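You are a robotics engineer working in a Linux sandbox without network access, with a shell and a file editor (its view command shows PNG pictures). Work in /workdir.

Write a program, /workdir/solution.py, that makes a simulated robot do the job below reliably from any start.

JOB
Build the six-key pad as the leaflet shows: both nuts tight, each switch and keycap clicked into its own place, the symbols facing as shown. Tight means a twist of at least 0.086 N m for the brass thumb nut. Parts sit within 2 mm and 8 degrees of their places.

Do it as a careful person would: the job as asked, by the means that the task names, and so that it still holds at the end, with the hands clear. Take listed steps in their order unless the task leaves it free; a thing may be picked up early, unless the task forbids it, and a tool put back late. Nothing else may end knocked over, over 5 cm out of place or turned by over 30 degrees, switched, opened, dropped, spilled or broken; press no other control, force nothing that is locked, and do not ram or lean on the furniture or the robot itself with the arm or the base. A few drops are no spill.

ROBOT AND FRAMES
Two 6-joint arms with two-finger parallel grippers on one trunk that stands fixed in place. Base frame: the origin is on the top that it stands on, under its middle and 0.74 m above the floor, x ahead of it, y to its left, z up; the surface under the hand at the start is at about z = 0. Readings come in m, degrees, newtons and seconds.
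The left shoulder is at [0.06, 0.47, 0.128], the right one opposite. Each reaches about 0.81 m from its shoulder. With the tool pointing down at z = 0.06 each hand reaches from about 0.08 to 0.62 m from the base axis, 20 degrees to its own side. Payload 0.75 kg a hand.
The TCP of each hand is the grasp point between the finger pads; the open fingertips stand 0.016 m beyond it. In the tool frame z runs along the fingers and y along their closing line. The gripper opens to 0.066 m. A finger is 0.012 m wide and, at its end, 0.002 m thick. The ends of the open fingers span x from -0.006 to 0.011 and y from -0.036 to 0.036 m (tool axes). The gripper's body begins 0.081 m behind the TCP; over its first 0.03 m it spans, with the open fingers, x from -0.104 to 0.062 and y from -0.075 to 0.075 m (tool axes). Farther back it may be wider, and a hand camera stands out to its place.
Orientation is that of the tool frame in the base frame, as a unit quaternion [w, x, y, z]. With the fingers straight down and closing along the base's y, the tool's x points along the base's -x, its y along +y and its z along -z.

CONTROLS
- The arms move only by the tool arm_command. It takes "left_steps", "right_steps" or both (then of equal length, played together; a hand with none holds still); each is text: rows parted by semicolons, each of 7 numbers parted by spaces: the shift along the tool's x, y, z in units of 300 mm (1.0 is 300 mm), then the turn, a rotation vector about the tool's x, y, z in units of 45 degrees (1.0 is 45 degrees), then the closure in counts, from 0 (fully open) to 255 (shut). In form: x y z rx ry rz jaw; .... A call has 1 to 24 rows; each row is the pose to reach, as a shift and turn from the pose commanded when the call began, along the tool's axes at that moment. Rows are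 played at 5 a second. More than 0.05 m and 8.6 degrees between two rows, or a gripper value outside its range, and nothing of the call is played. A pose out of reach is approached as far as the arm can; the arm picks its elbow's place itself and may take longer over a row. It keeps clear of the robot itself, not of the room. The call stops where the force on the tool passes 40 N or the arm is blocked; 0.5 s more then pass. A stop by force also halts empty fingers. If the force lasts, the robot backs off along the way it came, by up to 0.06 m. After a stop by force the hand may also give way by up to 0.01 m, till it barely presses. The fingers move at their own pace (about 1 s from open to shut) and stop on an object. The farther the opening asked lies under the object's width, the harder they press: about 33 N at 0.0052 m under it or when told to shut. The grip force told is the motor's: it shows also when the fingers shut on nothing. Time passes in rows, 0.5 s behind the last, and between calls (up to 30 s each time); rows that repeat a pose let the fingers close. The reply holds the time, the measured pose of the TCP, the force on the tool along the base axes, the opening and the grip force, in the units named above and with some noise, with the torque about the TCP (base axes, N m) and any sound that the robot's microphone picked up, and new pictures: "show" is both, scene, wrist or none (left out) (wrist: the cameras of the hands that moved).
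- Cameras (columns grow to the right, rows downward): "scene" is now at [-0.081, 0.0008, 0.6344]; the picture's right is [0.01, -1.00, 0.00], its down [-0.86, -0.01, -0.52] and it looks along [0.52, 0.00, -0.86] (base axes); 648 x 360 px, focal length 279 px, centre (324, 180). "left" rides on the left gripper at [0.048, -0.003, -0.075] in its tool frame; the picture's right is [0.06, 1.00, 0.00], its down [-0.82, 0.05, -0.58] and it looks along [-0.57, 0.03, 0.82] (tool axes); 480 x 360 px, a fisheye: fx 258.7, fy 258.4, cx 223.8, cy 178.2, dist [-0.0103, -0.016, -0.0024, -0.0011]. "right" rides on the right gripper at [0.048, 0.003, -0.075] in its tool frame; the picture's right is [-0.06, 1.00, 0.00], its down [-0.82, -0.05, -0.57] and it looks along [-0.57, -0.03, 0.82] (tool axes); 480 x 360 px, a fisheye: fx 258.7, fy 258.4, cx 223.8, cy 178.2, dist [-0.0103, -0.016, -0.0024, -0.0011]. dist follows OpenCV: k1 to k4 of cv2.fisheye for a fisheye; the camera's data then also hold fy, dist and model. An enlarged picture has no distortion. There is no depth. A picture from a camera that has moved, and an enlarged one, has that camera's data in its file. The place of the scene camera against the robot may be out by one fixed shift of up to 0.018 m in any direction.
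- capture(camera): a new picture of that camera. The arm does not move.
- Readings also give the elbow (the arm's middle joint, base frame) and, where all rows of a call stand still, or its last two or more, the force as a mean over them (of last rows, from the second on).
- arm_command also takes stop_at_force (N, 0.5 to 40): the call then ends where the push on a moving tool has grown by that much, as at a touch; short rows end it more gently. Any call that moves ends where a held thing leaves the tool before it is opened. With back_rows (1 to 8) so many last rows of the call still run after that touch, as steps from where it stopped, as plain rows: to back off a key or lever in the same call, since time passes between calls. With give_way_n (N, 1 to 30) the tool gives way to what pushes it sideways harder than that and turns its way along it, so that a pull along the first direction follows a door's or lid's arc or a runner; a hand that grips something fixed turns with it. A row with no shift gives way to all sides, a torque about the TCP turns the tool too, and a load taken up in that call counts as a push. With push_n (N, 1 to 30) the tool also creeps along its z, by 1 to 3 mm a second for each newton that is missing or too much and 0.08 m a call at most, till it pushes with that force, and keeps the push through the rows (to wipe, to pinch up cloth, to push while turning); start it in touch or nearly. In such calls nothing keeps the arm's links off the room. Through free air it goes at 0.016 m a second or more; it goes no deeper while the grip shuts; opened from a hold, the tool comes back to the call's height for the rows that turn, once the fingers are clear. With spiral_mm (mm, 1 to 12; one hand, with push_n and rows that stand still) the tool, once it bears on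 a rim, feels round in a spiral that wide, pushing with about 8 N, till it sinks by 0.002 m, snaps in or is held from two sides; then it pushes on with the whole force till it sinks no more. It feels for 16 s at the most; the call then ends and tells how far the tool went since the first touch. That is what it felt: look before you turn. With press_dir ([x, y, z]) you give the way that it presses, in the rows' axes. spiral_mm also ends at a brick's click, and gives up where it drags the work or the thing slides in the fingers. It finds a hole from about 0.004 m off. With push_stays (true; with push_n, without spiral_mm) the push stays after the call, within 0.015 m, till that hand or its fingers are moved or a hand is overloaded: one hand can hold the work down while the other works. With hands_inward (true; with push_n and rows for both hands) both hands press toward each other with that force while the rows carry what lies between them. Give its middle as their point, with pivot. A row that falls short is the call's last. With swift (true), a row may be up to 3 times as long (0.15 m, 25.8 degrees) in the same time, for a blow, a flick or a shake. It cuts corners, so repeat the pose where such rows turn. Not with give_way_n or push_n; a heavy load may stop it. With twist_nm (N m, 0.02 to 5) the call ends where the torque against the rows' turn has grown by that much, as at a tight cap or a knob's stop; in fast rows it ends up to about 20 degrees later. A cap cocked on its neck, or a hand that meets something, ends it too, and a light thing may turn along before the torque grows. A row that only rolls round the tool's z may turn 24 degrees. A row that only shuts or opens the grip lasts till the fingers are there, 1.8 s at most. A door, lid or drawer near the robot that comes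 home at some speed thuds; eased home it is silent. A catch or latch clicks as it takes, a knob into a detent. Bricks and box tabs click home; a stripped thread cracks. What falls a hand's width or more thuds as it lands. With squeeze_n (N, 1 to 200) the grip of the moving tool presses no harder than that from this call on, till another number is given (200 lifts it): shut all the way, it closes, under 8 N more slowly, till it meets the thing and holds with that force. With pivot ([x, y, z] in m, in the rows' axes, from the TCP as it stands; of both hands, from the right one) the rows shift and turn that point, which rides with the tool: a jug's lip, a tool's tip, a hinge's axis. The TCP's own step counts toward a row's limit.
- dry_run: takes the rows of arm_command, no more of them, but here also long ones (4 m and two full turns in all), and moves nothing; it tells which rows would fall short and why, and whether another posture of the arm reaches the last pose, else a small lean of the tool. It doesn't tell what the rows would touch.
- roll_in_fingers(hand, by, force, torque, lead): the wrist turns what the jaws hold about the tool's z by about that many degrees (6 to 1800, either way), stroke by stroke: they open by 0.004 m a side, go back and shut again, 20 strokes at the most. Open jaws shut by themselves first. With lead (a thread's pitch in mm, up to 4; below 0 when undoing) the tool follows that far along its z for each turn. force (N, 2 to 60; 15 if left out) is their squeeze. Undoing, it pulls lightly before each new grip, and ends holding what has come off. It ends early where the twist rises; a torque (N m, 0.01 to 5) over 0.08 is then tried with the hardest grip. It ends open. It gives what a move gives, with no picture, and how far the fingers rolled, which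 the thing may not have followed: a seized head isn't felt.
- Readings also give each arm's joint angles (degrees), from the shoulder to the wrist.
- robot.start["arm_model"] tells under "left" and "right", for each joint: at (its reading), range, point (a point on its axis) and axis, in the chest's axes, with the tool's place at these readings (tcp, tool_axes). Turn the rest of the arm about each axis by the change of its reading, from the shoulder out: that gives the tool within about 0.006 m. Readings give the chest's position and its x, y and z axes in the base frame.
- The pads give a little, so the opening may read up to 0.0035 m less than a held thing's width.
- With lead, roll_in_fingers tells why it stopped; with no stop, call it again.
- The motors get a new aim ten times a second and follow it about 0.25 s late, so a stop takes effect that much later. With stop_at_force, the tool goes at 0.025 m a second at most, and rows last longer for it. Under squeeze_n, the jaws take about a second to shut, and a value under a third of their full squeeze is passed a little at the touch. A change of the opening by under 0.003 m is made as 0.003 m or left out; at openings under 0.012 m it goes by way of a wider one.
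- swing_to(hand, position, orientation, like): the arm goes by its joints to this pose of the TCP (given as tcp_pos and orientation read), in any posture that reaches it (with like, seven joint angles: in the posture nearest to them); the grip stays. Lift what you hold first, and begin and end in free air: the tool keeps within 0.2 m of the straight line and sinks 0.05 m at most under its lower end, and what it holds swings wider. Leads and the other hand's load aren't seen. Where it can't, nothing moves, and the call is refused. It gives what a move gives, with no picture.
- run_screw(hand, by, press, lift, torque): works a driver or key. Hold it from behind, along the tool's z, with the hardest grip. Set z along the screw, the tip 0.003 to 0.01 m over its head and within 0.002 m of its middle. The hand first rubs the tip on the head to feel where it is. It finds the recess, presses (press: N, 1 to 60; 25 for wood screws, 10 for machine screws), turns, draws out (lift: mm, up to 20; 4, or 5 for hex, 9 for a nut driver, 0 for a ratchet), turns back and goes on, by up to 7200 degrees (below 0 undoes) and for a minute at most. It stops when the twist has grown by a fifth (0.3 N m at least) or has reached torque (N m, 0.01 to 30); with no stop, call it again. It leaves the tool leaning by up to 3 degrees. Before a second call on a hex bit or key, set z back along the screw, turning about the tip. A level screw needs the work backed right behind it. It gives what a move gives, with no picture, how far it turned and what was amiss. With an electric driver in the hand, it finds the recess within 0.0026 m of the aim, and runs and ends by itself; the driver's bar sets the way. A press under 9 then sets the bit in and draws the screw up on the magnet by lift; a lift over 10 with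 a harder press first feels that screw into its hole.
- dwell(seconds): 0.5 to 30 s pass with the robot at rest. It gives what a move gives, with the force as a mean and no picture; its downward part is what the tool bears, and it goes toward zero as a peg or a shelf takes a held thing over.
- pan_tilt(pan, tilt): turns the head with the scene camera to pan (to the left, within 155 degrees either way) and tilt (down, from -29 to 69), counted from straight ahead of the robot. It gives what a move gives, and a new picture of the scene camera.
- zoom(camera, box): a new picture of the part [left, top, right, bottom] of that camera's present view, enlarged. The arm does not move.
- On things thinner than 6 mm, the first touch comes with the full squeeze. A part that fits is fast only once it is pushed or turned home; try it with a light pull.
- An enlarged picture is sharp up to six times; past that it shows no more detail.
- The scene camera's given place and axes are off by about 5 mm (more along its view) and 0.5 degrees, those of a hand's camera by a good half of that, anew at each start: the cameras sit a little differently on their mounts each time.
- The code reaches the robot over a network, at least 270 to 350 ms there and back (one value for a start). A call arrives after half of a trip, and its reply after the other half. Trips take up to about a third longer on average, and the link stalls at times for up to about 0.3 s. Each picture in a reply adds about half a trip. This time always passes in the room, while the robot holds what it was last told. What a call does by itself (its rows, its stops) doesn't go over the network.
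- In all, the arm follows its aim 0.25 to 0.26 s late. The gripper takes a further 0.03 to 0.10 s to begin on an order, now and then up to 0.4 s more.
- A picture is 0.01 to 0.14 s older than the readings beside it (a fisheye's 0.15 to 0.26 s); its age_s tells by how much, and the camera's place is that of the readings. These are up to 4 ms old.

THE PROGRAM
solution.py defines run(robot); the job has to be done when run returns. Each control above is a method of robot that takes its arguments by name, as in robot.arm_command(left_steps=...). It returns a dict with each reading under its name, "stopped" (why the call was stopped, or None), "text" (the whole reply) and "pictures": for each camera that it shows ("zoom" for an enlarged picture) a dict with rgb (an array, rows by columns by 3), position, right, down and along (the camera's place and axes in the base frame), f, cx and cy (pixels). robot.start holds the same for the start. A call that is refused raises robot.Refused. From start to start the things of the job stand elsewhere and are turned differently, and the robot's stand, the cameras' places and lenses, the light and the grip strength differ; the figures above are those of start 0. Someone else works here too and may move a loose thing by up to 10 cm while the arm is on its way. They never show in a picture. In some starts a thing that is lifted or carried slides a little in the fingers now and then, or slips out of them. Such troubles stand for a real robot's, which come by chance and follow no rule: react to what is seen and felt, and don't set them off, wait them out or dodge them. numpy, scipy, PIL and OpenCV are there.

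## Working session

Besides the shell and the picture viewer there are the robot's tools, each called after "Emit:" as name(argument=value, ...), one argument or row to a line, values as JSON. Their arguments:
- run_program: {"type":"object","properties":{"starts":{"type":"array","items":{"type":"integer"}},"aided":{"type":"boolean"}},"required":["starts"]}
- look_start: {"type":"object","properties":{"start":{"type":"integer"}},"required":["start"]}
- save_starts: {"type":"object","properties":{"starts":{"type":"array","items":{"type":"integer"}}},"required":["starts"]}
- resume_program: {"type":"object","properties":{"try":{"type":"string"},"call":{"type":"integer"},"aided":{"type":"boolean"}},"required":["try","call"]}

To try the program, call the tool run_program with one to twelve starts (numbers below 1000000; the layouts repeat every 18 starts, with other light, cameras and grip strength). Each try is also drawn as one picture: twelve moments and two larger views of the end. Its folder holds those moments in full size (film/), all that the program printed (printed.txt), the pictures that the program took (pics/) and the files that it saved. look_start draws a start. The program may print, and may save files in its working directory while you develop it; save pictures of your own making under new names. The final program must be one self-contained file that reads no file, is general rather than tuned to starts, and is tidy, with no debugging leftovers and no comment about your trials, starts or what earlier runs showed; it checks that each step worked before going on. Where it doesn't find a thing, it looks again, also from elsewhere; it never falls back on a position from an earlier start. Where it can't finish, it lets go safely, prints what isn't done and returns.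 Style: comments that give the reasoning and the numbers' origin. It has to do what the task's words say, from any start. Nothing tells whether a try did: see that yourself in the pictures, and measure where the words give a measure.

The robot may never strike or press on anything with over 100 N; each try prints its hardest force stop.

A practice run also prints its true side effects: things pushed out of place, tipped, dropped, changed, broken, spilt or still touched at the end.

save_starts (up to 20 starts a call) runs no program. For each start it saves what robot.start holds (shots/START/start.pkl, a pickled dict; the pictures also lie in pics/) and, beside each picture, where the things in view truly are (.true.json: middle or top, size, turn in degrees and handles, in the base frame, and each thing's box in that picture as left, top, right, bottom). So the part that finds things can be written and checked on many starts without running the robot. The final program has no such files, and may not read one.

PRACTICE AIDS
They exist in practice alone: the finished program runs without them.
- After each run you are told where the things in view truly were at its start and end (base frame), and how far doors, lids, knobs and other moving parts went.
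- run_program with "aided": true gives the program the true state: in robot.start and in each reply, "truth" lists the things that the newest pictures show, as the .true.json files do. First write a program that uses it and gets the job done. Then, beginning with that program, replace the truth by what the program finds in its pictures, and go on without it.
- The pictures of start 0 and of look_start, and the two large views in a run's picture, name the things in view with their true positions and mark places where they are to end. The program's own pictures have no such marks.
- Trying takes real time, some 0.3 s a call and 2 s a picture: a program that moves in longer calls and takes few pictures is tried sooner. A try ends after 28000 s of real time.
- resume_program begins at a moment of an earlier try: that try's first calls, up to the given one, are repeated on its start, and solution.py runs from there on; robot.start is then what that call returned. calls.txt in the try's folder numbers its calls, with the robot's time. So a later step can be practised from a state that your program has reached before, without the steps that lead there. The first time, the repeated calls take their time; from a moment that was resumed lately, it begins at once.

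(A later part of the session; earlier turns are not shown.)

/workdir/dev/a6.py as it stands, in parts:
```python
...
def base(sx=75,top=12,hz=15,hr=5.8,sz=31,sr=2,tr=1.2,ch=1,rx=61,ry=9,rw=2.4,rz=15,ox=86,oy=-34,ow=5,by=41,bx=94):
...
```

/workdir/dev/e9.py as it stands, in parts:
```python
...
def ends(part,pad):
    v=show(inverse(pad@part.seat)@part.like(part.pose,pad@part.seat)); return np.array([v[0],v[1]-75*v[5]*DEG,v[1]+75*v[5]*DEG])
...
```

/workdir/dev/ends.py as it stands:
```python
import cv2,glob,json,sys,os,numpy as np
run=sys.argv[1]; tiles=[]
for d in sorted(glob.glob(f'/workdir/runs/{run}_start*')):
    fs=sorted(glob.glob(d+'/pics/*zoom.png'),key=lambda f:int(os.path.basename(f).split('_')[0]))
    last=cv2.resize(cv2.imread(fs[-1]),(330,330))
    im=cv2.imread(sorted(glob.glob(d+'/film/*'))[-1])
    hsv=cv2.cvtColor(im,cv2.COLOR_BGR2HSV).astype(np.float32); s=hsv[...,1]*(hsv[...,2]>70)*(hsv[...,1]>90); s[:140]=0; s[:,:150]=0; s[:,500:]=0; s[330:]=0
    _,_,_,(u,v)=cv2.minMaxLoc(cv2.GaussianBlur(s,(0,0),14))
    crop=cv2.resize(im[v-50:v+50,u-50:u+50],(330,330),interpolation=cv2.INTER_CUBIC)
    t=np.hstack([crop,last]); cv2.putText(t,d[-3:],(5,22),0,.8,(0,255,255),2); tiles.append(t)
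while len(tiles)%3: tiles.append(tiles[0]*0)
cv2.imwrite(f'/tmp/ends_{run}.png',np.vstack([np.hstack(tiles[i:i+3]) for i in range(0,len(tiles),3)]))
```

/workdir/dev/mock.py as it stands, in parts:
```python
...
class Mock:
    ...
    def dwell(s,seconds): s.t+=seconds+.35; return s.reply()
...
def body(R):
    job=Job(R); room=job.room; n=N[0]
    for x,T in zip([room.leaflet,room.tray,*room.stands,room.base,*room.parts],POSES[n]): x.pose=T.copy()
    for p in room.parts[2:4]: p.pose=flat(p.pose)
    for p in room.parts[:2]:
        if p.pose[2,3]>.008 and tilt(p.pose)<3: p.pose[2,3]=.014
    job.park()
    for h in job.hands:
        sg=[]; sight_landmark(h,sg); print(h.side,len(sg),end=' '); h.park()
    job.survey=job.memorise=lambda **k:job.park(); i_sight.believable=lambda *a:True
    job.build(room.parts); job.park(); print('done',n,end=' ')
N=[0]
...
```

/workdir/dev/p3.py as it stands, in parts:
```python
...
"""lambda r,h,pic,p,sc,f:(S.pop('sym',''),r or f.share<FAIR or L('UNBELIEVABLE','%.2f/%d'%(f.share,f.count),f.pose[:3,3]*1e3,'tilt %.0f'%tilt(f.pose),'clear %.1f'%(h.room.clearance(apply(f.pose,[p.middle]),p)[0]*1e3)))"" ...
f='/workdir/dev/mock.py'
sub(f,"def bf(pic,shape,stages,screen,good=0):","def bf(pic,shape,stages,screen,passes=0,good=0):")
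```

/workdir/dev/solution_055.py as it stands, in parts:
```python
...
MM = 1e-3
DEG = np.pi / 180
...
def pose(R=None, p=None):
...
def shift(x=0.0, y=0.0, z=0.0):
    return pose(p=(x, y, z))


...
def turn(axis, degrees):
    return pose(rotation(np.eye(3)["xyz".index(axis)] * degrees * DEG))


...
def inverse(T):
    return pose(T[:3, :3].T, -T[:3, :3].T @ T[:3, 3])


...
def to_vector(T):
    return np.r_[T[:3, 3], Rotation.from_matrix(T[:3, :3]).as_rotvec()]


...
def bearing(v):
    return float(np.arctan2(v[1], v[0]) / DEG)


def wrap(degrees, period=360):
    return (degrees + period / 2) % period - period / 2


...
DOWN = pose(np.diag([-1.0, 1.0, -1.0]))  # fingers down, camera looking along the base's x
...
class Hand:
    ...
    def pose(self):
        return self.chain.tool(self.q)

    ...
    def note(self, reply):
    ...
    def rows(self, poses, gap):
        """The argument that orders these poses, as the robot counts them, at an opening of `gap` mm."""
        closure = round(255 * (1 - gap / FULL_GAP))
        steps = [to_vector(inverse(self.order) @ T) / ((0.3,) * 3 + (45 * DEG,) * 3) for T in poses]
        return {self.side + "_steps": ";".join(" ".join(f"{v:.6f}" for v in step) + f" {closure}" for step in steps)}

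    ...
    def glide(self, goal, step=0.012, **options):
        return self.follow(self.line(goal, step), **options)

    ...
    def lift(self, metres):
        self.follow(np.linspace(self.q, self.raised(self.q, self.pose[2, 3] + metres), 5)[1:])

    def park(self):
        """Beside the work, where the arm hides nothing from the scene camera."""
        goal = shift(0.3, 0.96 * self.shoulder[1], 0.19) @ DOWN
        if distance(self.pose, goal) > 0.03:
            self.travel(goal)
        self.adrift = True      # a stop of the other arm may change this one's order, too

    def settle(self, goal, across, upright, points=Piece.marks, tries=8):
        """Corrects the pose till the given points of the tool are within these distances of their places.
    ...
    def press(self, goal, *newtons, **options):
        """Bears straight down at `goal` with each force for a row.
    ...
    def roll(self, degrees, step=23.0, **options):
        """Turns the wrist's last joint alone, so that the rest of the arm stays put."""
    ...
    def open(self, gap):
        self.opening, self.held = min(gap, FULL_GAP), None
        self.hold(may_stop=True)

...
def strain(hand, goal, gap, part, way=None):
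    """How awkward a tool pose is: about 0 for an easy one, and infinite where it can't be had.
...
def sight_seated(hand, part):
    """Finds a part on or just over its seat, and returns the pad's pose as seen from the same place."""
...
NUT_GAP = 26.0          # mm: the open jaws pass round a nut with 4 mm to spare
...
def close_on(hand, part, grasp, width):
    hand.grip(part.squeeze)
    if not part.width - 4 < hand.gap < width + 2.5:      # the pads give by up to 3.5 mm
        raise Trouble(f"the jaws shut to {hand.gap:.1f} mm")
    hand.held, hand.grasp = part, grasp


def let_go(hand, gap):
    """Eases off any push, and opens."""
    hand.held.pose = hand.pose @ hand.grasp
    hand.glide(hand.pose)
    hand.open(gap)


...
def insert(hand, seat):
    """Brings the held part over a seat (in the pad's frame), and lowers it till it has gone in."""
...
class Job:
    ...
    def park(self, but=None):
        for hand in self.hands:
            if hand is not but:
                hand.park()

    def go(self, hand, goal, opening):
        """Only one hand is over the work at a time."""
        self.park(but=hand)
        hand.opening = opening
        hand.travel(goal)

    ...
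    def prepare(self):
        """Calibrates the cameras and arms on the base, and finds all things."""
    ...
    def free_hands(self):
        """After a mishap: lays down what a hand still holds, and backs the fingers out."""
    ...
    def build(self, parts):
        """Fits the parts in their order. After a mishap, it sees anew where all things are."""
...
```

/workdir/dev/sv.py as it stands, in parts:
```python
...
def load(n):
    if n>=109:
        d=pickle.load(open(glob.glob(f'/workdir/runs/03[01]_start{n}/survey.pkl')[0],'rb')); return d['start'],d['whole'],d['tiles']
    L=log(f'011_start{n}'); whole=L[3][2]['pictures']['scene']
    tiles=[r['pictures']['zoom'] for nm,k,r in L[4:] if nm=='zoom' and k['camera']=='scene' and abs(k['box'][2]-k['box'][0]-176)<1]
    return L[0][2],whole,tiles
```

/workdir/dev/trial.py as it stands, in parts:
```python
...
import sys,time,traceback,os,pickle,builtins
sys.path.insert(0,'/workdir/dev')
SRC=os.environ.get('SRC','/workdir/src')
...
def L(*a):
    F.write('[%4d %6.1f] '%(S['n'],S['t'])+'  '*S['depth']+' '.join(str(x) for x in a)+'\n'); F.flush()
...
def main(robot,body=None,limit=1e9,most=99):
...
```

View /tmp/leaf0.png

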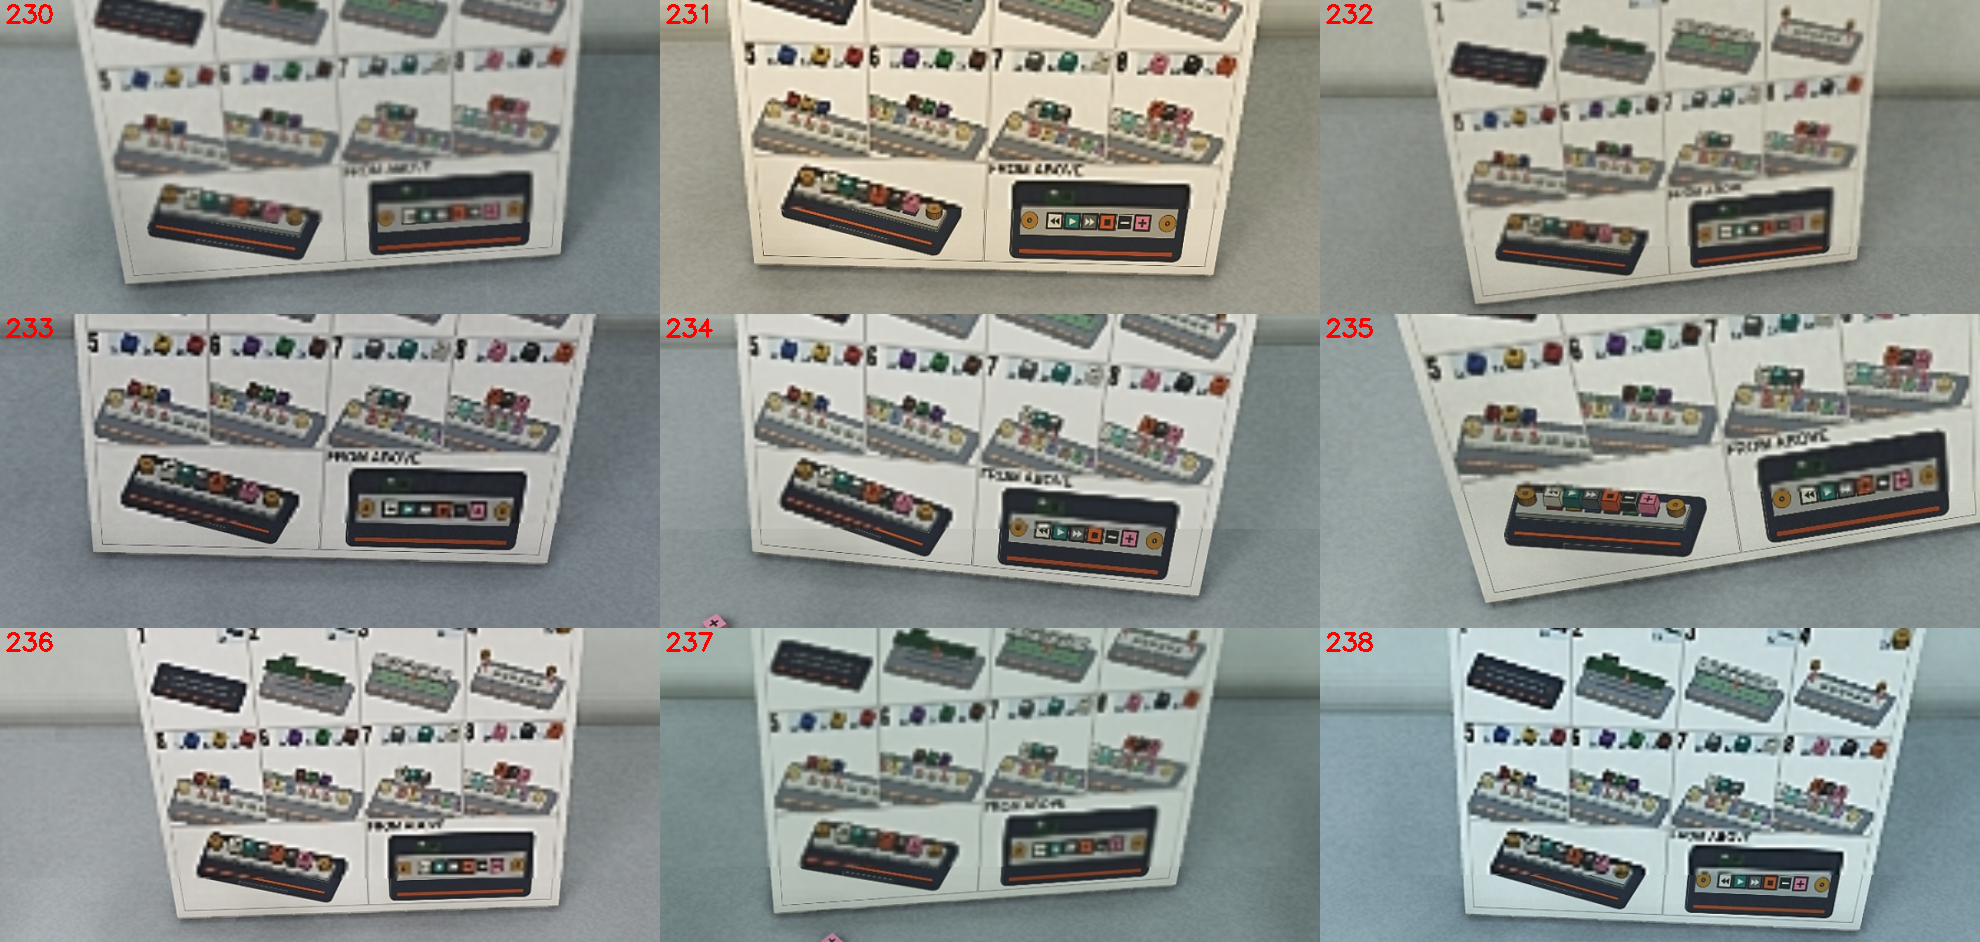

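View /tmp/leaf1.png

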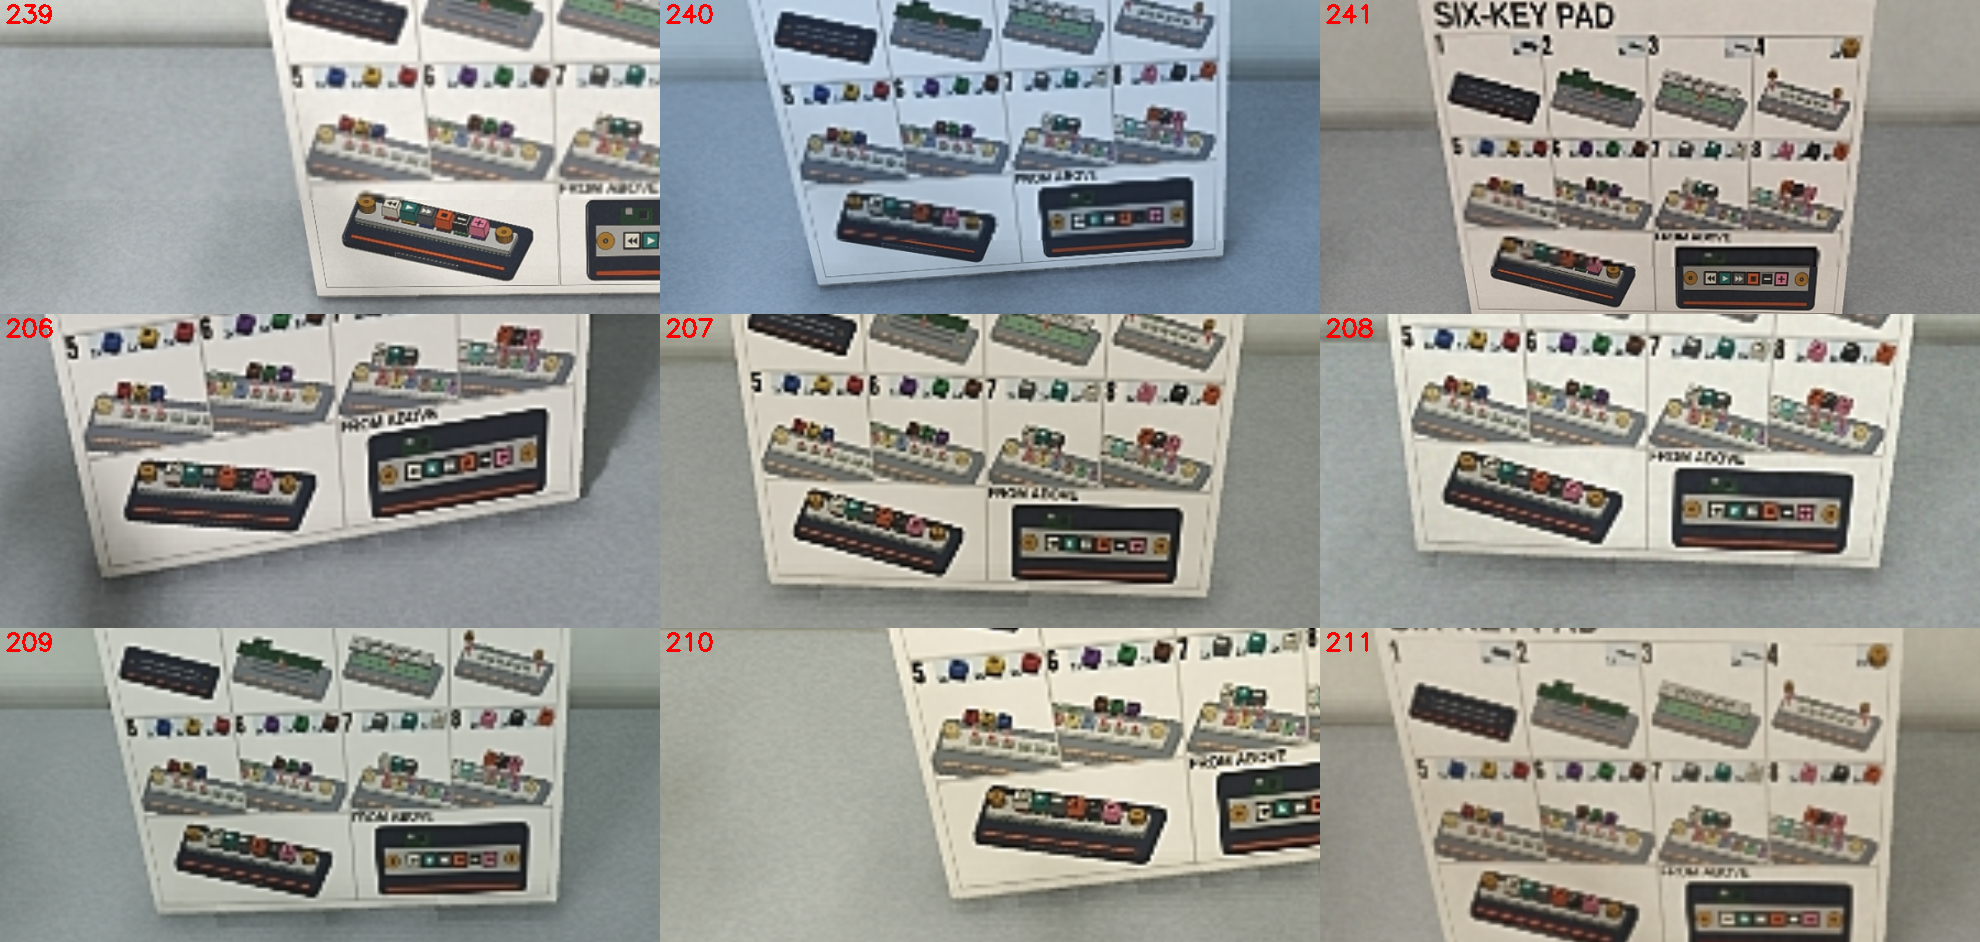

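```bash
cd /workdir; cat > dev/e10.py <<'EOF'
"""independent measure of the nuts' twist: at what torque does a finished nut start to turn?"""
import trial
from trial import *
UPTO=[4]
def truly(R,hand,nut):
    R.capture(camera=hand.side); now=S.get('now',[])
    nuts=[t for t in now if 'nut' in t['name']]; base=[t for t in now if t['name']=='keypad base']
    if not nuts or not base: return None
    t=min(nuts,key=lambda t:np.linalg.norm(np.array(t['centre'])-nut.pose[:3,3]))
    return wrap(t['yaw']-base[0]['yaw']),base[0]['yaw']
def tz(R,hand):
    r=R.dwell(seconds=1.0); hand.note(r); return r[hand.side+'_wrist_torque'][2]
def twist_test(R,job,nut):
    room=job.room; nut.mounted=False; nut.pose=room.base.pose@nut.seat
    cost,hand,tool=min(((strain(h,nut.pose@tool,NUT_GAP,nut),h,tool) for h in job.hands for yaw in (10,190,40,220,-20,160)
                        for tool in [turn('z',yaw)@shift(0,0,nut.tips)@DOWN]),key=lambda c:c[0])
    job.go(hand,nut.pose@tool@shift(z=-.02),NUT_GAP)
    pad=sight_seated(hand,nut); nut.pose=pose(pad[:3,:3],nut.pose[:3,3])
    hand.roll(-6); base=[]
    for _ in range(3): hand.roll(2); base.append(tz(R,hand))
    hand.glide(nut.pose@tool@shift(z=-2*MM),5*MM); hand.settle(nut.pose@tool,.5*MM,.8*MM)
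    y0=truly(R,hand,nut)
    close_on(hand,nut,inverse(tool),nut.width); hand.press(hand.pose,6,12,12); rows=[]; s0=hand.spin
    for i in range(30):
        if i: hand.roll(1.5,may_stop=True)
        t=tz(R,hand); y=truly(R,hand,nut)
        rows.append((round(hand.spin-s0,1),t,round(hand.gap,1),None if y is None or y0 is None else wrap(y[0]-y0[0]),None if y is None or y0 is None else wrap(y[1]-y0[1])))
        if rows[-1][3] is not None and rows[-1][3]<=-5 or abs(t)>.3: break
    L('TWIST',nut.name,hand.side,'free',base,rows); pickle.dump((base,rows),open('twist_%s.pkl'%nut.name[:1],'wb'))
    let_go(hand,NUT_GAP); hand.lift(.03); nut.mounted=True
def body(R):
    job=Job(R)
    try: job.prepare(); job.build(job.room.parts[:UPTO[0]])
    except (Trouble,Jam,R.Refused) as t: print('Giving up',t); job.free_hands(); job.park(); return
    job.park(); print('built',sum(p.mounted for p in job.room.parts))
    for nut in job.room.parts[2:4]:
        try: twist_test(R,job,nut)
        except Trouble as t: print('test failed',t); job.free_hands(); nut.mounted=True
    job.park()
EOF
cat > /tmp/m10.py <<'EOF'
import sys; sys.path.insert(0,'/workdir/dev')
src=open('/workdir/dev/mock.py').read().replace("job.build(room.parts); job.park();","job.build(room.parts); job.park(); import e10; e10.close_on=k_job.close_on; [e10.twist_test(R,job,n) for n in room.parts[2:4]];")
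exec(src)
EOF
cd dev; OMP_NUM_THREADS=1 python /tmp/m10.py 103 2>&1 | tail; grep TWIST /tmp/mock103/trace.txt | cut -c1-300
cat > /workdir/solution.py <<'EOF'
import sys
sys.path.insert(0,'/workdir/dev')
def run(robot):
    import trial,e10
    e10.UPTO[0]=4
    trial.main(robot,e10.body,limit=4600,most=20)
EOF
```

```text
left 8 right 8 done 103 sim 1853 s, real 64 s, cpu 64 s, calls 1331
[1215 1729.9] TWIST left thumb nut left free [0, 0, 0] [(np.float64(0.0), 0, 17.0, None, None), (np.float64(1.3), 0, 17.0, None, None), (np.float64(2.8), 0, 17.0, None, None), (np.float64(4.3), 0, 17.0, None, None), (np.float64(5.8), 0, 17.0, None, None), (np.float64(7.3), 0, 17.0, None, None), (np.
[1328 1849.4] TWIST right thumb nut right free [0, 0, 0] [(np.float64(0.0), 0, 17.0, None, None), (np.float64(1.3), 0, 17.0, None, None), (np.float64(2.8), 0, 17.0, None, None), (np.float64(4.3), 0, 17.0, None, None), (np.float64(5.8), 0, 17.0, None, None), (np.float64(7.3), 0, 17.0, None, None), (n
```

Emit:
run_program(
  starts=[242,243,244,245,246,247],
  aided=true,
)

```text
start 242: the program ran to its end; ended at 1080 s after 701 calls; force stops 0; side effects: none; picture: runs/056_start242/film.png
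truly, at the start (base frame, m): keypad base middle [0.19, 0.08, 0.016], turned 20.0 degrees; keypad circuit board middle [0.358, 0.193, 0.016], turned -92.0 degrees; switch plate middle [0.316, -0.209, 0.003], turned -90.0 degrees; brass thumb nut middle [0.15, 0.294, 0.006], turned -166.0 degrees; brass thumb nut middle [0.147, -0.245, 0.006], turned -153.0 degrees; red key switch middle [0.31, -0.055, 0.008], turned 111.0 degrees; yellow key switch middle [0.16, 0.232, 0.008], turned 141.0 degrees; blue key switch middle [0.459, 0.29, 0.008], turned 165.0 degrees; brown key switch middle [0.271, -0.058, 0.008], turned 21.0 degrees; green key switch middle [0.438, 0.193, 0.008], turned 109.0 degrees; purple key switch middle [0.159, -0.018, 0.008], turned -170.0 degrees; white keycap middle [0.164, -0.121, 0.006], turned -19.0 degrees; teal keycap middle [0.258, -0.204, 0.006], turned -64.0 degrees; grey keycap middle [0.136, -0.058, 0.006], turned 83.0 degrees; orange keycap middle [0.423, -0.023, 0.006], turned 54.0 degrees; black keycap middle [0.265, -0.128, 0.006], turned -125.0 degrees
truly, at the end (base frame, m): keypad base middle [0.189, 0.083, 0.016], turned 19.0 degrees; keypad circuit board middle [0.186, 0.091, 0.021], turned 19.0 degrees; switch plate middle [0.189, 0.083, 0.023], turned 19.0 degrees; brass thumb nut middle [0.26, 0.108, 0.032], turned -21.0 degrees; brass thumb nut middle [0.119, 0.058, 0.032], turned 38.0 degrees; red key switch middle [0.31, -0.055, 0.008], turned 111.0 degrees; yellow key switch middle [0.16, 0.232, 0.008], turned 141.0 degrees; brown key switch middle [0.271, -0.058, 0.008], turned 21.0 degrees; green key switch middle [0.438, 0.193, 0.008], turned 109.0 degrees; purple key switch middle [0.159, -0.018, 0.008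], turned -170.0 degrees; white keycap middle [0.164, -0.121, 0.006], turned -19.0 degrees; teal keycap middle [0.258, -0.204, 0.006], turned -64.0 degrees; grey keycap middle [0.136, -0.058, 0.006], turned 83.0 degrees; orange keycap middle [0.423, -0.023, 0.006], turned 54.0 degrees; black keycap middle [0.265, -0.128, 0.006], turned -125.0 degrees; pink keycap middle [0.364, 0.043, 0.006], turned -169.0 degrees
built 4
sim 1080 s, real 1663 s, cpu 82 s, calls 700

start 243: the program ran to its end; ended at 1165 s after 740 calls; force stops 0; side effects: none; picture: runs/056_start243/film.png
truly, at the start (base frame, m): keypad base middle [0.273, 0.075, 0.016], turned -90.0 degrees; keypad circuit board middle [0.332, 0.358, 0.016], turned -84.0 degrees; switch plate middle [0.378, -0.169, 0.017], turned -90.0 degrees; brass thumb nut middle [0.173, 0.361, 0.006], turned -132.0 degrees; brass thumb nut middle [0.234, -0.163, 0.006], turned 49.0 degrees; red key switch middle [0.133, 0.119, 0.008], turned 160.0 degrees; yellow key switch middle [0.175, 0.151, 0.008], turned 61.0 degrees; blue key switch middle [0.423, 0.143, 0.008], turned 112.0 degrees; brown key switch middle [0.141, 0.198, 0.008], turned 156.0 degrees; green key switch middle [0.346, 0.171, 0.008], turned 172.0 degrees; white keycap middle [0.193, -0.125, 0.006], turned 93.0 degrees; teal keycap middle [0.376, 0.032, 0.006], turned 149.0 degrees; grey keycap middle [0.163, -0.251, 0.006], turned 140.0 degrees; orange keycap middle [0.439, 0.043, 0.006], turned -175.0 degrees; black keycap middle [0.189, -0.074, 0.006], turned 109.0 degrees; pink keycap middle [0.219, -0.233, 0.006], turned 41.0 degrees
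truly, at the end (base frame, m): keypad base middle [0.272, 0.076, 0.016], turned -89.0 degrees; keypad circuit board middle [0.281, 0.076, 0.021], turned -89.0 degrees; switch plate middle [0.272, 0.076, 0.023], turned -89.0 degrees; brass thumb nut middle [0.273, 0.001, 0.032], turned -32.0 degrees; brass thumb nut middle [0.271, 0.151, 0.032], turned -115.0 degrees; yellow key switch middle [0.175, 0.151, 0.008], turned 61.0 degrees; blue key switch middle [0.423, 0.143, 0.008], turned 112.0 degrees; purple key switch middle [0.097, 0.202, 0.008], turned 115.0 degrees; white keycap middle [0.193, -0.125, 0.006], turned 93.0 degrees; teal keycap middle [0.376, 0.032, 0.006], turned 149.0 degrees; grey keycap middle [0.163, -0.251, 0.006], turned 140.0 degrees; orange keycap middle [0.439, 0.043, 0.006], turned -175.0 degrees; black keycap middle [0.189, -0.074, 0.006], turned 109.0 degrees; pink keycap middle [0.219, -0.233, 0.006], turned 41.0 degrees
built 4
sim 1164 s, real 1736 s, cpu 86 s, calls 739

start 244: the program ran to its end; ended at 1199 s after 814 calls; force stops 0; side effects: none; picture: runs/056_start244/film.png
truly, at the start (base frame, m): keypad base middle [0.308, 0.095, 0.016], turned -90.0 degrees; keypad circuit board middle [0.367, 0.305, 0.016], turned -90.0 degrees; switch plate middle [0.402, -0.097, 0.003], turned -85.0 degrees; brass thumb nut middle [0.384, 0.106, 0.006], turned 49.0 degrees; brass thumb nut middle [0.419, 0.19, 0.006], turned -56.0 degrees; red key switch middle [0.119, 0.34, 0.008], turned 75.0 degrees; yellow key switch middle [0.305, 0.261, 0.008], turned -94.0 degrees; blue key switch middle [0.224, 0.023, 0.008], turned -158.0 degrees; brown key switch middle [0.101, 0.073, 0.008], turned 113.0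 degrees; green key switch middle [0.039, 0.155, 0.008], turned -86.0 degrees; purple key switch middle [0.179, 0.414, 0.008], turned 82.0 degrees; white keycap middle [0.322, -0.048, 0.006], turned 170.0 degrees; teal keycap middle [0.269, -0.132, 0.006], turned 174.0 degrees; grey keycap middle [0.361, -0.284, 0.006], turned -32.0 degrees; orange keycap middle [0.042, -0.145, 0.006], turned 21.0 degrees; black keycap middle [0.178, -0.117, 0.006], turned -114.0 degrees
truly, at the end (base frame, m): keypad base middle [0.309, 0.095, 0.016], turned -90.0 degrees; keypad circuit board middle [0.317, 0.095, 0.021], turned -90.0 degrees; switch plate middle [0.308, 0.095, 0.023], turned -90.0 degrees; brass thumb nut middle [0.309, 0.17, 0.032], turned 171.0 degrees; brass thumb nut middle [0.308, 0.02, 0.032], turned 76.0 degrees; red key switch middle [0.119, 0.34, 0.008], turned 75.0 degrees; yellow key switch middle [0.305, 0.261, 0.008], turned -94.0 degrees; blue key switch middle [0.224, 0.023, 0.008], turned -158.0 degrees; brown key switch middle [0.101, 0.073, 0.008], turned 113.0 degrees; green key switch middle [0.039, 0.155, 0.008], turned -86.0 degrees; purple key switch middle [0.179, 0.414, 0.008], turned 82.0 degrees; white keycap middle [0.322, -0.048, 0.006], turned 170.0 degrees; teal keycap middle [0.269, -0.132, 0.006], turned 174.0 degrees; grey keycap middle [0.361, -0.284, 0.006], turned -32.0 degrees; orange keycap middle [0.042, -0.145, 0.006], turned 21.0 degrees; black keycap middle [0.178, -0.117, 0.006], turned -114.0 degrees
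built 4
sim 1198 s, real 2071 s, cpu 77 s, calls 813

start 245: the program ran to its end; ended at 1146 s after 747 calls; force stops 0; side effects: none; picture: runs/056_start245/film.png
truly, at the start (base frame, m): keypad base middle [0.295, 0.007, 0.016], turned -113.0 degrees; keypad circuit board middle [0.352, 0.29, 0.014], turned -97.0 degrees; switch plate middle [0.428, -0.2, 0.003], turned -102.0 degrees; brass thumb nut middle [0.428, -0.03, 0.006], turned 93.0 degrees; brass thumb nut middle [0.141, 0.179, 0.006], turned 35.0 degrees; red key switch middle [0.185, 0.335, 0.008], turned -174.0 degrees; yellow key switch middle [0.337, 0.166, 0.008], turned 180.0 degrees; blue key switch middle [0.124, 0.267, 0.008], turned -176.0 degrees; brown key switch middle [0.025, 0.252, 0.008], turned 135.0 degrees; green key switch middle [0.416, 0.119, 0.008], turned -100.0 degrees; purple key switch middle [0.154, 0.102, 0.008], turned -33.0 degrees; white keycap middle [0.184, -0.268, 0.006], turned 67.0 degrees; teal keycap middle [0.248, -0.272, 0.006], turned 32.0 degrees; grey keycap middle [0.165, -0.21, 0.006], turned -41.0 degrees; orange keycap middle [0.182, 0.026, 0.006], turned -13.0 degrees; black keycap middle [0.182, -0.123, 0.006], turned 119.0 degrees
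truly, at the end (base frame, m): keypad base middle [0.292, 0.008, 0.016], turned -111.0 degrees; keypad circuit board middle [0.3, 0.005, 0.021], turned -112.0 degrees; switch plate middle [0.292, 0.008, 0.023], turned -112.0 degrees; brass thumb nut middle [0.32, 0.078, 0.032], turned -113.0 degrees; brass thumb nut middle [0.265, -0.061, 0.032], turned -172.0 degrees; red key switch middle [0.185, 0.335, 0.008], turned -174.0 degrees; yellow key switch middle [0.337, 0.166, 0.008], turned 180.0 degrees; blue key switch middle [0.124, 0.267, 0.008], turned -176.0 degrees; brown key switch middle [0.025, 0.252, 0.008], turned 135.0 degrees; green key switch middle [0.416, 0.119, 0.008], turned -100.0 degrees; purple key switch middle [0.154, 0.102, 0.008], turned -33.0 degrees; white keycap middle [0.184, -0.268, 0.006], turned 67.0 degrees; teal keycap middle [0.248, -0.272, 0.006], turned 32.0 degrees; grey keycap middle [0.165, -0.21, 0.006], turned -41.0 degrees; orange keycap middle [0.182, 0.026, 0.006], turned -13.0 degrees; black keycap middle [0.182, -0.123, 0.006], turned 119.0 degrees
built 4
sim 1145 s, real 1663 s, cpu 84 s, calls 746

start 246: the program ran to its end; ended at 1485 s after 977 calls; force stops 0; side effects: none; picture: runs/056_start246/film.png
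truly, at the start (base frame, m): keypad base middle [0.177, 0.006, 0.016], turned -175.0 degrees; keypad circuit board middle [0.366, 0.277, 0.016], turned -76.0 degrees; switch plate middle [0.36, -0.222, 0.017], turned -89.0 degrees; brass thumb nut middle [0.307, -0.022, 0.006], turned 119.0 degrees; brass thumb nut middle [0.147, 0.151, 0.006], turned 54.0 degrees; red key switch middle [0.133, 0.364, 0.008], turned -118.0 degrees; yellow key switch middle [0.119, 0.311, 0.008], turned 156.0 degrees; blue key switch middle [0.389, 0.091, 0.008], turned 24.0 degrees; brown key switch middle [0.23, 0.136, 0.008], turned 80.0 degrees; green key switch middle [0.152, 0.114, 0.008], turned 96.0 degrees; purple key switch middle [0.348, 0.13, 0.008], turned -68.0 degrees; white keycap middle [0.368, -0.085, 0.006], turned 38.0 degrees; teal keycap middle [0.201, -0.217, 0.006], turned -85.0 degrees; grey keycap middle [0.427, -0.066, 0.006], turned 117.0 degrees; orange keycap middle [0.144, -0.212, 0.006], turned -60.0 degrees; black keycap middle [0.162, -0.15, 0.006], turned -17.0 degrees
truly, at the end (base frame, m): keypad base middle [0.177, 0.007, 0.016], turned -177.0 degrees; keypad circuit board middle [0.177, -0.003, 0.021], turned -177.0 degrees; switch plate middle [0.177, 0.006, 0.023], turned -177.0 degrees; brass thumb nut middle [0.252, 0.01, 0.032], turned -84.0 degrees; brass thumb nut middle [0.102, 0.003, 0.032], turned 147.0 degrees; red key switch middle [0.133, 0.364, 0.008], turned -118.0 degrees; yellow key switch middle [0.119, 0.311, 0.008], turned 156.0 degrees; blue key switch middle [0.389, 0.091, 0.008], turned 24.0 degrees; brown key switch middle [0.23, 0.136, 0.008], turned 80.0 degrees; green key switch middle [0.152, 0.114, 0.008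], turned 96.0 degrees; purple key switch middle [0.348, 0.13, 0.008], turned -68.0 degrees; white keycap middle [0.368, -0.085, 0.006], turned 38.0 degrees; teal keycap middle [0.201, -0.217, 0.006], turned -85.0 degrees; grey keycap middle [0.427, -0.066, 0.006], turned 117.0 degrees; orange keycap middle [0.144, -0.212, 0.006], turned -60.0 degrees; black keycap middle [0.162, -0.15, 0.006], turned -17.0 degrees
287s The switch plate: stopped in row 9 (right hand): the held thing left the tool; the commanded pose is now the measured one.
built 4
sim 1484 s, real 2161 s, cpu 94 s, calls 976

start 247: the program ran to its end; ended at 1185 s after 750 calls; force stops 0; side effects: none; picture: runs/056_start247/film.png
truly, at the start (base frame, m): keypad base middle [0.183, 0.006, 0.016], turned -120.0 degrees; keypad circuit board middle [0.335, 0.252, 0.016], turned -91.0 degrees; switch plate middle [0.308, -0.205, 0.017], turned -90.0 degrees; brass thumb nut middle [0.392, 0.152, 0.006], turned -130.0 degrees; brass thumb nut middle [0.048, 0.184, 0.006], turned -178.0 degrees; red key switch middle [0.379, 0.019, 0.008], turned -49.0 degrees; yellow key switch middle [0.303, 0.392, 0.008], turned 6.0 degrees; blue key switch middle [0.231, -0.126, 0.008], turned 50.0 degrees; brown key switch middle [0.361, 0.096, 0.008], turned 150.0 degrees; green key switch middle [0.264, 0.15, 0.008], turned -101.0 degrees; purple key switch middle [0.024, 0.221, 0.008], turned 154.0 degrees; white keycap middle [0.416, -0.191, 0.006], turned 74.0 degrees; teal keycap middle [0.196, -0.294, 0.006], turned 46.0 degrees; grey keycap middle [0.068, 0.094, 0.006], turned -164.0 degrees; orange keycap middle [0.141, -0.162, 0.006], turned -54.0 degrees; black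 keycap middle [0.324, -0.035, 0.006], turned 67.0 degrees
truly, at the end (base frame, m): keypad base middle [0.182, 0.007, 0.016], turned -119.0 degrees; keypad circuit board middle [0.189, 0.003, 0.021], turned -118.0 degrees; switch plate middle [0.182, 0.007, 0.023], turned -118.0 degrees; brass thumb nut middle [0.146, -0.059, 0.032], turned -53.0 degrees; brass thumb nut middle [0.218, 0.073, 0.032], turned 8.0 degrees; red key switch middle [0.379, 0.019, 0.008], turned -49.0 degrees; yellow key switch middle [0.303, 0.392, 0.008], turned 6.0 degrees; blue key switch middle [0.231, -0.126, 0.008], turned 50.0 degrees; brown key switch middle [0.361, 0.096, 0.008], turned 150.0 degrees; green key switch middle [0.264, 0.15, 0.008], turned -101.0 degrees; purple key switch middle [0.024, 0.221, 0.008], turned 154.0 degrees; white keycap middle [0.416, -0.191, 0.006], turned 74.0 degrees; teal keycap middle [0.196, -0.294, 0.006], turned 46.0 degrees; grey keycap middle [0.068, 0.094, 0.006], turned -164.0 degrees; orange keycap middle [0.141, -0.162, 0.006], turned -54.0 degrees; black keycap middle [0.324, -0.035, 0.006], turned 67.0 degrees
built 4
sim 1184 s, real 1763 s, cpu 87 s, calls 749
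```

```bash
cd /workdir; cp solution.py dev/stub_e10.py; cp dev/solution_055.py solution.py; cmp solution.py runs/055_start230/solution.py && echo 'solution.py = the file of run 055'; python - <<'EOF'
import pickle,glob,numpy as np
for f in sorted(glob.glob('/workdir/runs/056_start*/twist_*.pkl')):
    base,rows=pickle.load(open(f,'rb'))
    print(f[-24:],'free',base)
    print('   spin',' '.join('%5.1f'%r[0] for r in rows))
    print('   Tz  ',' '.join('%5.2f'%r[1] for r in rows))
    print('   nut ',' '.join('    -' if r[3] is None else '%5.0f'%r[3] for r in rows))
    print('   base',' '.join('    -' if r[4] is None else '%5.0f'%r[4] for r in rows))
EOF
```

```text
solution.py = the file of run 055
056_start242/twist_l.pkl free [-0.03, 0.01, -0.01]
   spin  -0.1   0.5   2.3   3.5   5.1
   Tz    0.10  0.09  0.12  0.12  0.10
   nut      0    -1    -3    -4    -6
   base     0     0     0     0     0
056_start242/twist_r.pkl free [0.0, -0.01, 0.0]
   spin   0.1   1.6   2.8   4.0   5.3   6.4   7.9   8.9  10.6  12.0  13.6
   Tz   -0.08 -0.10 -0.05 -0.04  0.04  0.05  0.08  0.16  0.12  0.16  0.12
   nut      1     1     2     2     2     1     0    -1    -2    -3    -5
   base     0     0     0     0     0     0     0     0     0     0     0
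056_start243/twist_l.pkl free [0.05, 0.02, 0.01]
   spin  -0.1   0.6   2.4   3.6   5.3
   Tz    0.02  0.10  0.08  0.12  0.09
   nut     -1    -1    -3    -4    -6
   base     0     0     0     0     0
056_start243/twist_r.pkl free [0.0, -0.03, 0.01]
   spin  -0.0   1.8   3.2   4.6   6.1   7.8   9.4  10.4  12.0  12.9  14.5  15.8  17.0  18.6  20.0  21.3  23.2
   Tz    0.01 -0.07 -0.05 -0.06 -0.04 -0.06 -0.08 -0.03  0.02  0.04  0.07  0.05  0.09  0.13  0.11  0.14  0.07
   nut      0     0     0     0     1     1     1     2     2     2     1     1     0    -2    -2    -4    -5
   base     0     0     0     0     0     0     0     0     0     0     0     0     0     0     0     0     0
056_start244/twist_l.pkl free [0.02, 0.03, 0.02]
   spin   0.0   1.1   2.4   4.0   5.5   7.4   8.8  10.3  11.9  13.5  15.3  16.6  18.0  19.1  20.3  22.1  23.0  24.3  25.6  27.6  28.3  30.0
   Tz    0.02  0.09  0.05  0.08  0.04  0.04  0.05 -0.02  0.03 -0.04 -0.03 -0.05 -0.04 -0.05  0.02  0.08  0.13  0.09  0.16  0.15  0.15  0.16
   nut      0     0     0     0     0     0     0     0     0     0     0     0     1     1     1     0     0    -1    -2    -3    -4    -5
   base     0     0     0     0     0     0     0     0     0     0     0     0     0     0     0     0     0     0     0     0     0     0
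056_start244/twist_r.pkl free [0.0, -0.03, 0.01]
   spin  -0.0   0.8   2.4   3.8   5.4   6.9   8.7   9.9  11.7  13.0  14.8  16.4  17.9  19.6  20.9  22.7  23.1  24.6  26.0  27.3  29.1  30.0  31.8  33.1
   Tz   -0.01  0.10  0.07  0.06  0.06  0.09  0.04  0.02  0.03  0.02  0.02  0.01  0.02 -0.07 -0.01  0.01  0.11  0.13  0.11  0.16  0.13  0.20  0.16  0.23
   nut      0     0    -1    -1    -1    -1    -1    -2    -2    -2    -2    -2    -1    -1    -1    -1    -1    -1    -1    -2    -2    -3    -4    -5
   base     0     0     0     0     0     0     0     0     0     0     0     0     0     0     0     0     0     0     0     0     0     0     0     0
056_start245/twist_l.pkl free [0.02, 0.02, 0.02]
   spin   0.0   1.5   3.2   4.5   6.5   8.1   9.1  10.5  11.6  12.6  13.7  15.7  17.2  18.3  19.8
   Tz   -0.05 -0.03 -0.08 -0.06 -0.04 -0.10 -0.04 -0.03  0.04  0.06  0.15  0.09  0.10  0.17  0.08
   nut     -1    -1    -1    -1     0     0     0     1     0     0     0    -2    -3    -4    -5
   base     1     1     1     1     1     1     1     1     1     1     1     1     1     1     1
056_start245/twist_r.pkl free [0.02, 0.0, 0.0]
   spin   0.0   1.6   3.1   5.1   6.3   7.3   8.5   9.8  11.2  12.5  13.8  15.7  17.1  18.4
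   Tz    0.03 -0.03 -0.01 -0.02  0.00  0.02  0.04  0.10  0.13  0.11  0.11  0.13  0.12  0.11
   nut      0     0     0     1     1     2     2     2     1    -1    -2    -3    -4    -6
   base     0     0     0     0     0     0     0     0     0     0     0     0     0     0
056_start246/twist_l.pkl free [0.01, 0.03, 0.02]
   spin   0.0   1.5   2.6   4.0   5.5   6.3   8.1   9.3  10.5  12.0  13.5  15.2
   Tz   -0.04 -0.09 -0.09  0.01 -0.01  0.09  0.10  0.15  0.11  0.10  0.13  0.09
   nut      1     1     2     2     2     2     1     0    -1    -2    -4    -5
   base     0     0     0     0     0     0     0     0     0     0     0     0
056_start246/twist_r.pkl free [0.02, 0.03, 0.03]
   spin   0.1   1.2   2.2   3.7   5.1   6.5   8.3   9.6
   Tz    0.00  0.00  0.08  0.10  0.12  0.08  0.06  0.12
   nut      0     0     0    -1    -2    -3    -4    -6
   base     0     0     0     0     0     0     0     0
056_start247/twist_l.pkl free [0.0, -0.02, 0.04]
   spin   0.0   1.6   2.8   4.6   5.9   7.3   9.1  10.4  12.3  13.9  14.9  17.1  17.9  19.4  20.5  22.0  23.2  24.6  26.3  27.6
   Tz    0.02  0.05  0.05  0.00  0.05  0.00 -0.05 -0.02 -0.07 -0.05 -0.05 -0.05  0.01  0.04  0.07  0.08  0.13  0.09  0.09  0.12
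   nut      0     0     0     0     0     0     0     0     0     0     0     1     1     1     1     0    -1    -2    -4    -5
   base     0     0     0     0     0     0     0     0     0     0     0     0     0     0     0     0     0     0     0     0
056_start247/twist_r.pkl free [0.03, 0.01, 0.06]
   spin   0.1   1.6   2.7   4.1   5.3   6.9   8.1   9.1  11.0  12.6
   Tz   -0.05 -0.08  0.01  0.03  0.04  0.04  0.02  0.15  0.04  0.08
   nut      1     1     1     1     1     0    -1    -2    -4    -5
   base     0     0     0     0     0     0     0     0     0     0
```

```bash
cd /workdir
cat > dev/e11.py <<'EOF'
"""torque curve of a seated nut, pad capacity, creep, loosening"""
import trial
from trial import *
from e10 import truly
def read(R,hand,nut,y0,s0,tag,rows):
    r=S['last']; t=r[hand.side+'_wrist_torque'][2]; f=r[hand.side+'_wrist_force'][2]
    lag=to_vector(inverse(hand.told.tool(hand.q))@hand.order)[5]/DEG
    y=truly(R,hand,nut); t2=S['last'][hand.side+'_wrist_torque'][2]
    rows.append((tag,S['t'],round(hand.spin-s0,1),t,t2,round(lag,2),round(hand.gap,1),f,None if y is None or y0 is None else wrap(y[0]-y0[0]),None if y is None or y0 is None else wrap(y[1]-y0[1])))
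def curve(R,job,nut,squeeze,step):
    room=job.room; nut.mounted=False; nut.pose=room.base.pose@nut.seat; rows=[]
    cost,hand,tool=min(((strain(h,nut.pose@tool,NUT_GAP,nut)+strain(h,nut.pose@tool@turn('z',75),NUT_GAP,nut),h,tool) for h in job.hands for yaw in range(0,360,30)
                        for tool in [turn('z',yaw)@shift(0,0,nut.tips)@DOWN]),key=lambda c:c[0])
    job.go(hand,nut.pose@tool@shift(z=-.02),NUT_GAP)
    pad=sight_seated(hand,nut); nut.pose=pose(pad[:3,:3],nut.pose[:3,3])
    hand.glide(nut.pose@tool@shift(z=-2*MM),5*MM); hand.settle(nut.pose@tool,.5*MM,.8*MM)
    y0=truly(R,hand,nut); s0=hand.spin
    hand.roll(-6)
    for _ in range(3): hand.roll(2); read(R,hand,nut,y0,s0,'f',rows)
    nut.squeeze=squeeze; close_on(hand,nut,inverse(tool),nut.width); hand.press(hand.pose,6,12,12); held=0
    try:
        for i in range(int(75/step)):
            if i: hand.roll(step,may_stop=True)
            read(R,hand,nut,y0,s0,'t',rows)
            if not held and (rows[-1][8] or 0)<=-8:
                held=1
                for _ in range(3): hand.note(R.dwell(seconds=3)); read(R,hand,nut,y0,s0,'h',rows)
        hand.open(NUT_GAP); hand.glide(hand.pose); read(R,hand,nut,y0,s0,'o',rows)
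        pad=sight_seated(hand,nut); nut.pose=shift(*nut.pose[:3,3])@turn('z',bearing(-hand.pose[:3,0])); tool=shift(0,0,nut.tips)@DOWN
        hand.settle(nut.pose@tool,.55*MM,.8*MM); close_on(hand,nut,inverse(tool),nut.width); hand.press(hand.pose,6,12,12)
        for i in range(20): hand.roll(-3,may_stop=True); read(R,hand,nut,y0,s0,'b',rows)
    finally: pickle.dump((squeeze,step,rows),open('curve_%s.pkl'%nut.name[:1],'wb'))
    let_go(hand,NUT_GAP); hand.lift(.03); nut.mounted=True
def body(R):
    job=Job(R)
    try: job.prepare(); job.build(job.room.parts[:4])
    except (Trouble,Jam,R.Refused) as t: print('Giving up',t); job.free_hands(); job.park(); return
    job.park()
    for nut,squeeze,step in zip(job.room.parts[2:4],(30,200),(3,3)):
        try: curve(R,job,nut,squeeze,step)
        except Trouble as t: print('test failed',t); job.free_hands(); nut.mounted=True
    job.park()
EOF
sed -i 's/import e10; e10.close_on=k_job.close_on; \[e10.twist_test(R,job,n)/import e11; e11.close_on=k_job.close_on; [e11.curve(R,job,n,30,3)/' /tmp/m10.py; (cd dev; OMP_NUM_THREADS=1 python /tmp/m10.py 103 2>&1 | tail -5); ls /tmp/mock103/*.pkl
cat > solution.py <<'EOF'
import sys
sys.path.insert(0,'/workdir/dev')
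def run(robot):
    import trial,e11
    trial.main(robot,e11.body,limit=4600,most=20)
EOF
```

```text
left 8 right 8 done 103 sim 1821 s, real 68 s, cpu 68 s, calls 1348
/tmp/mock103/curve_l.pkl
/tmp/mock103/curve_r.pkl
/tmp/mock103/truth_end.pkl
/tmp/mock103/twist_l.pkl
/tmp/mock103/twist_r.pkl
```

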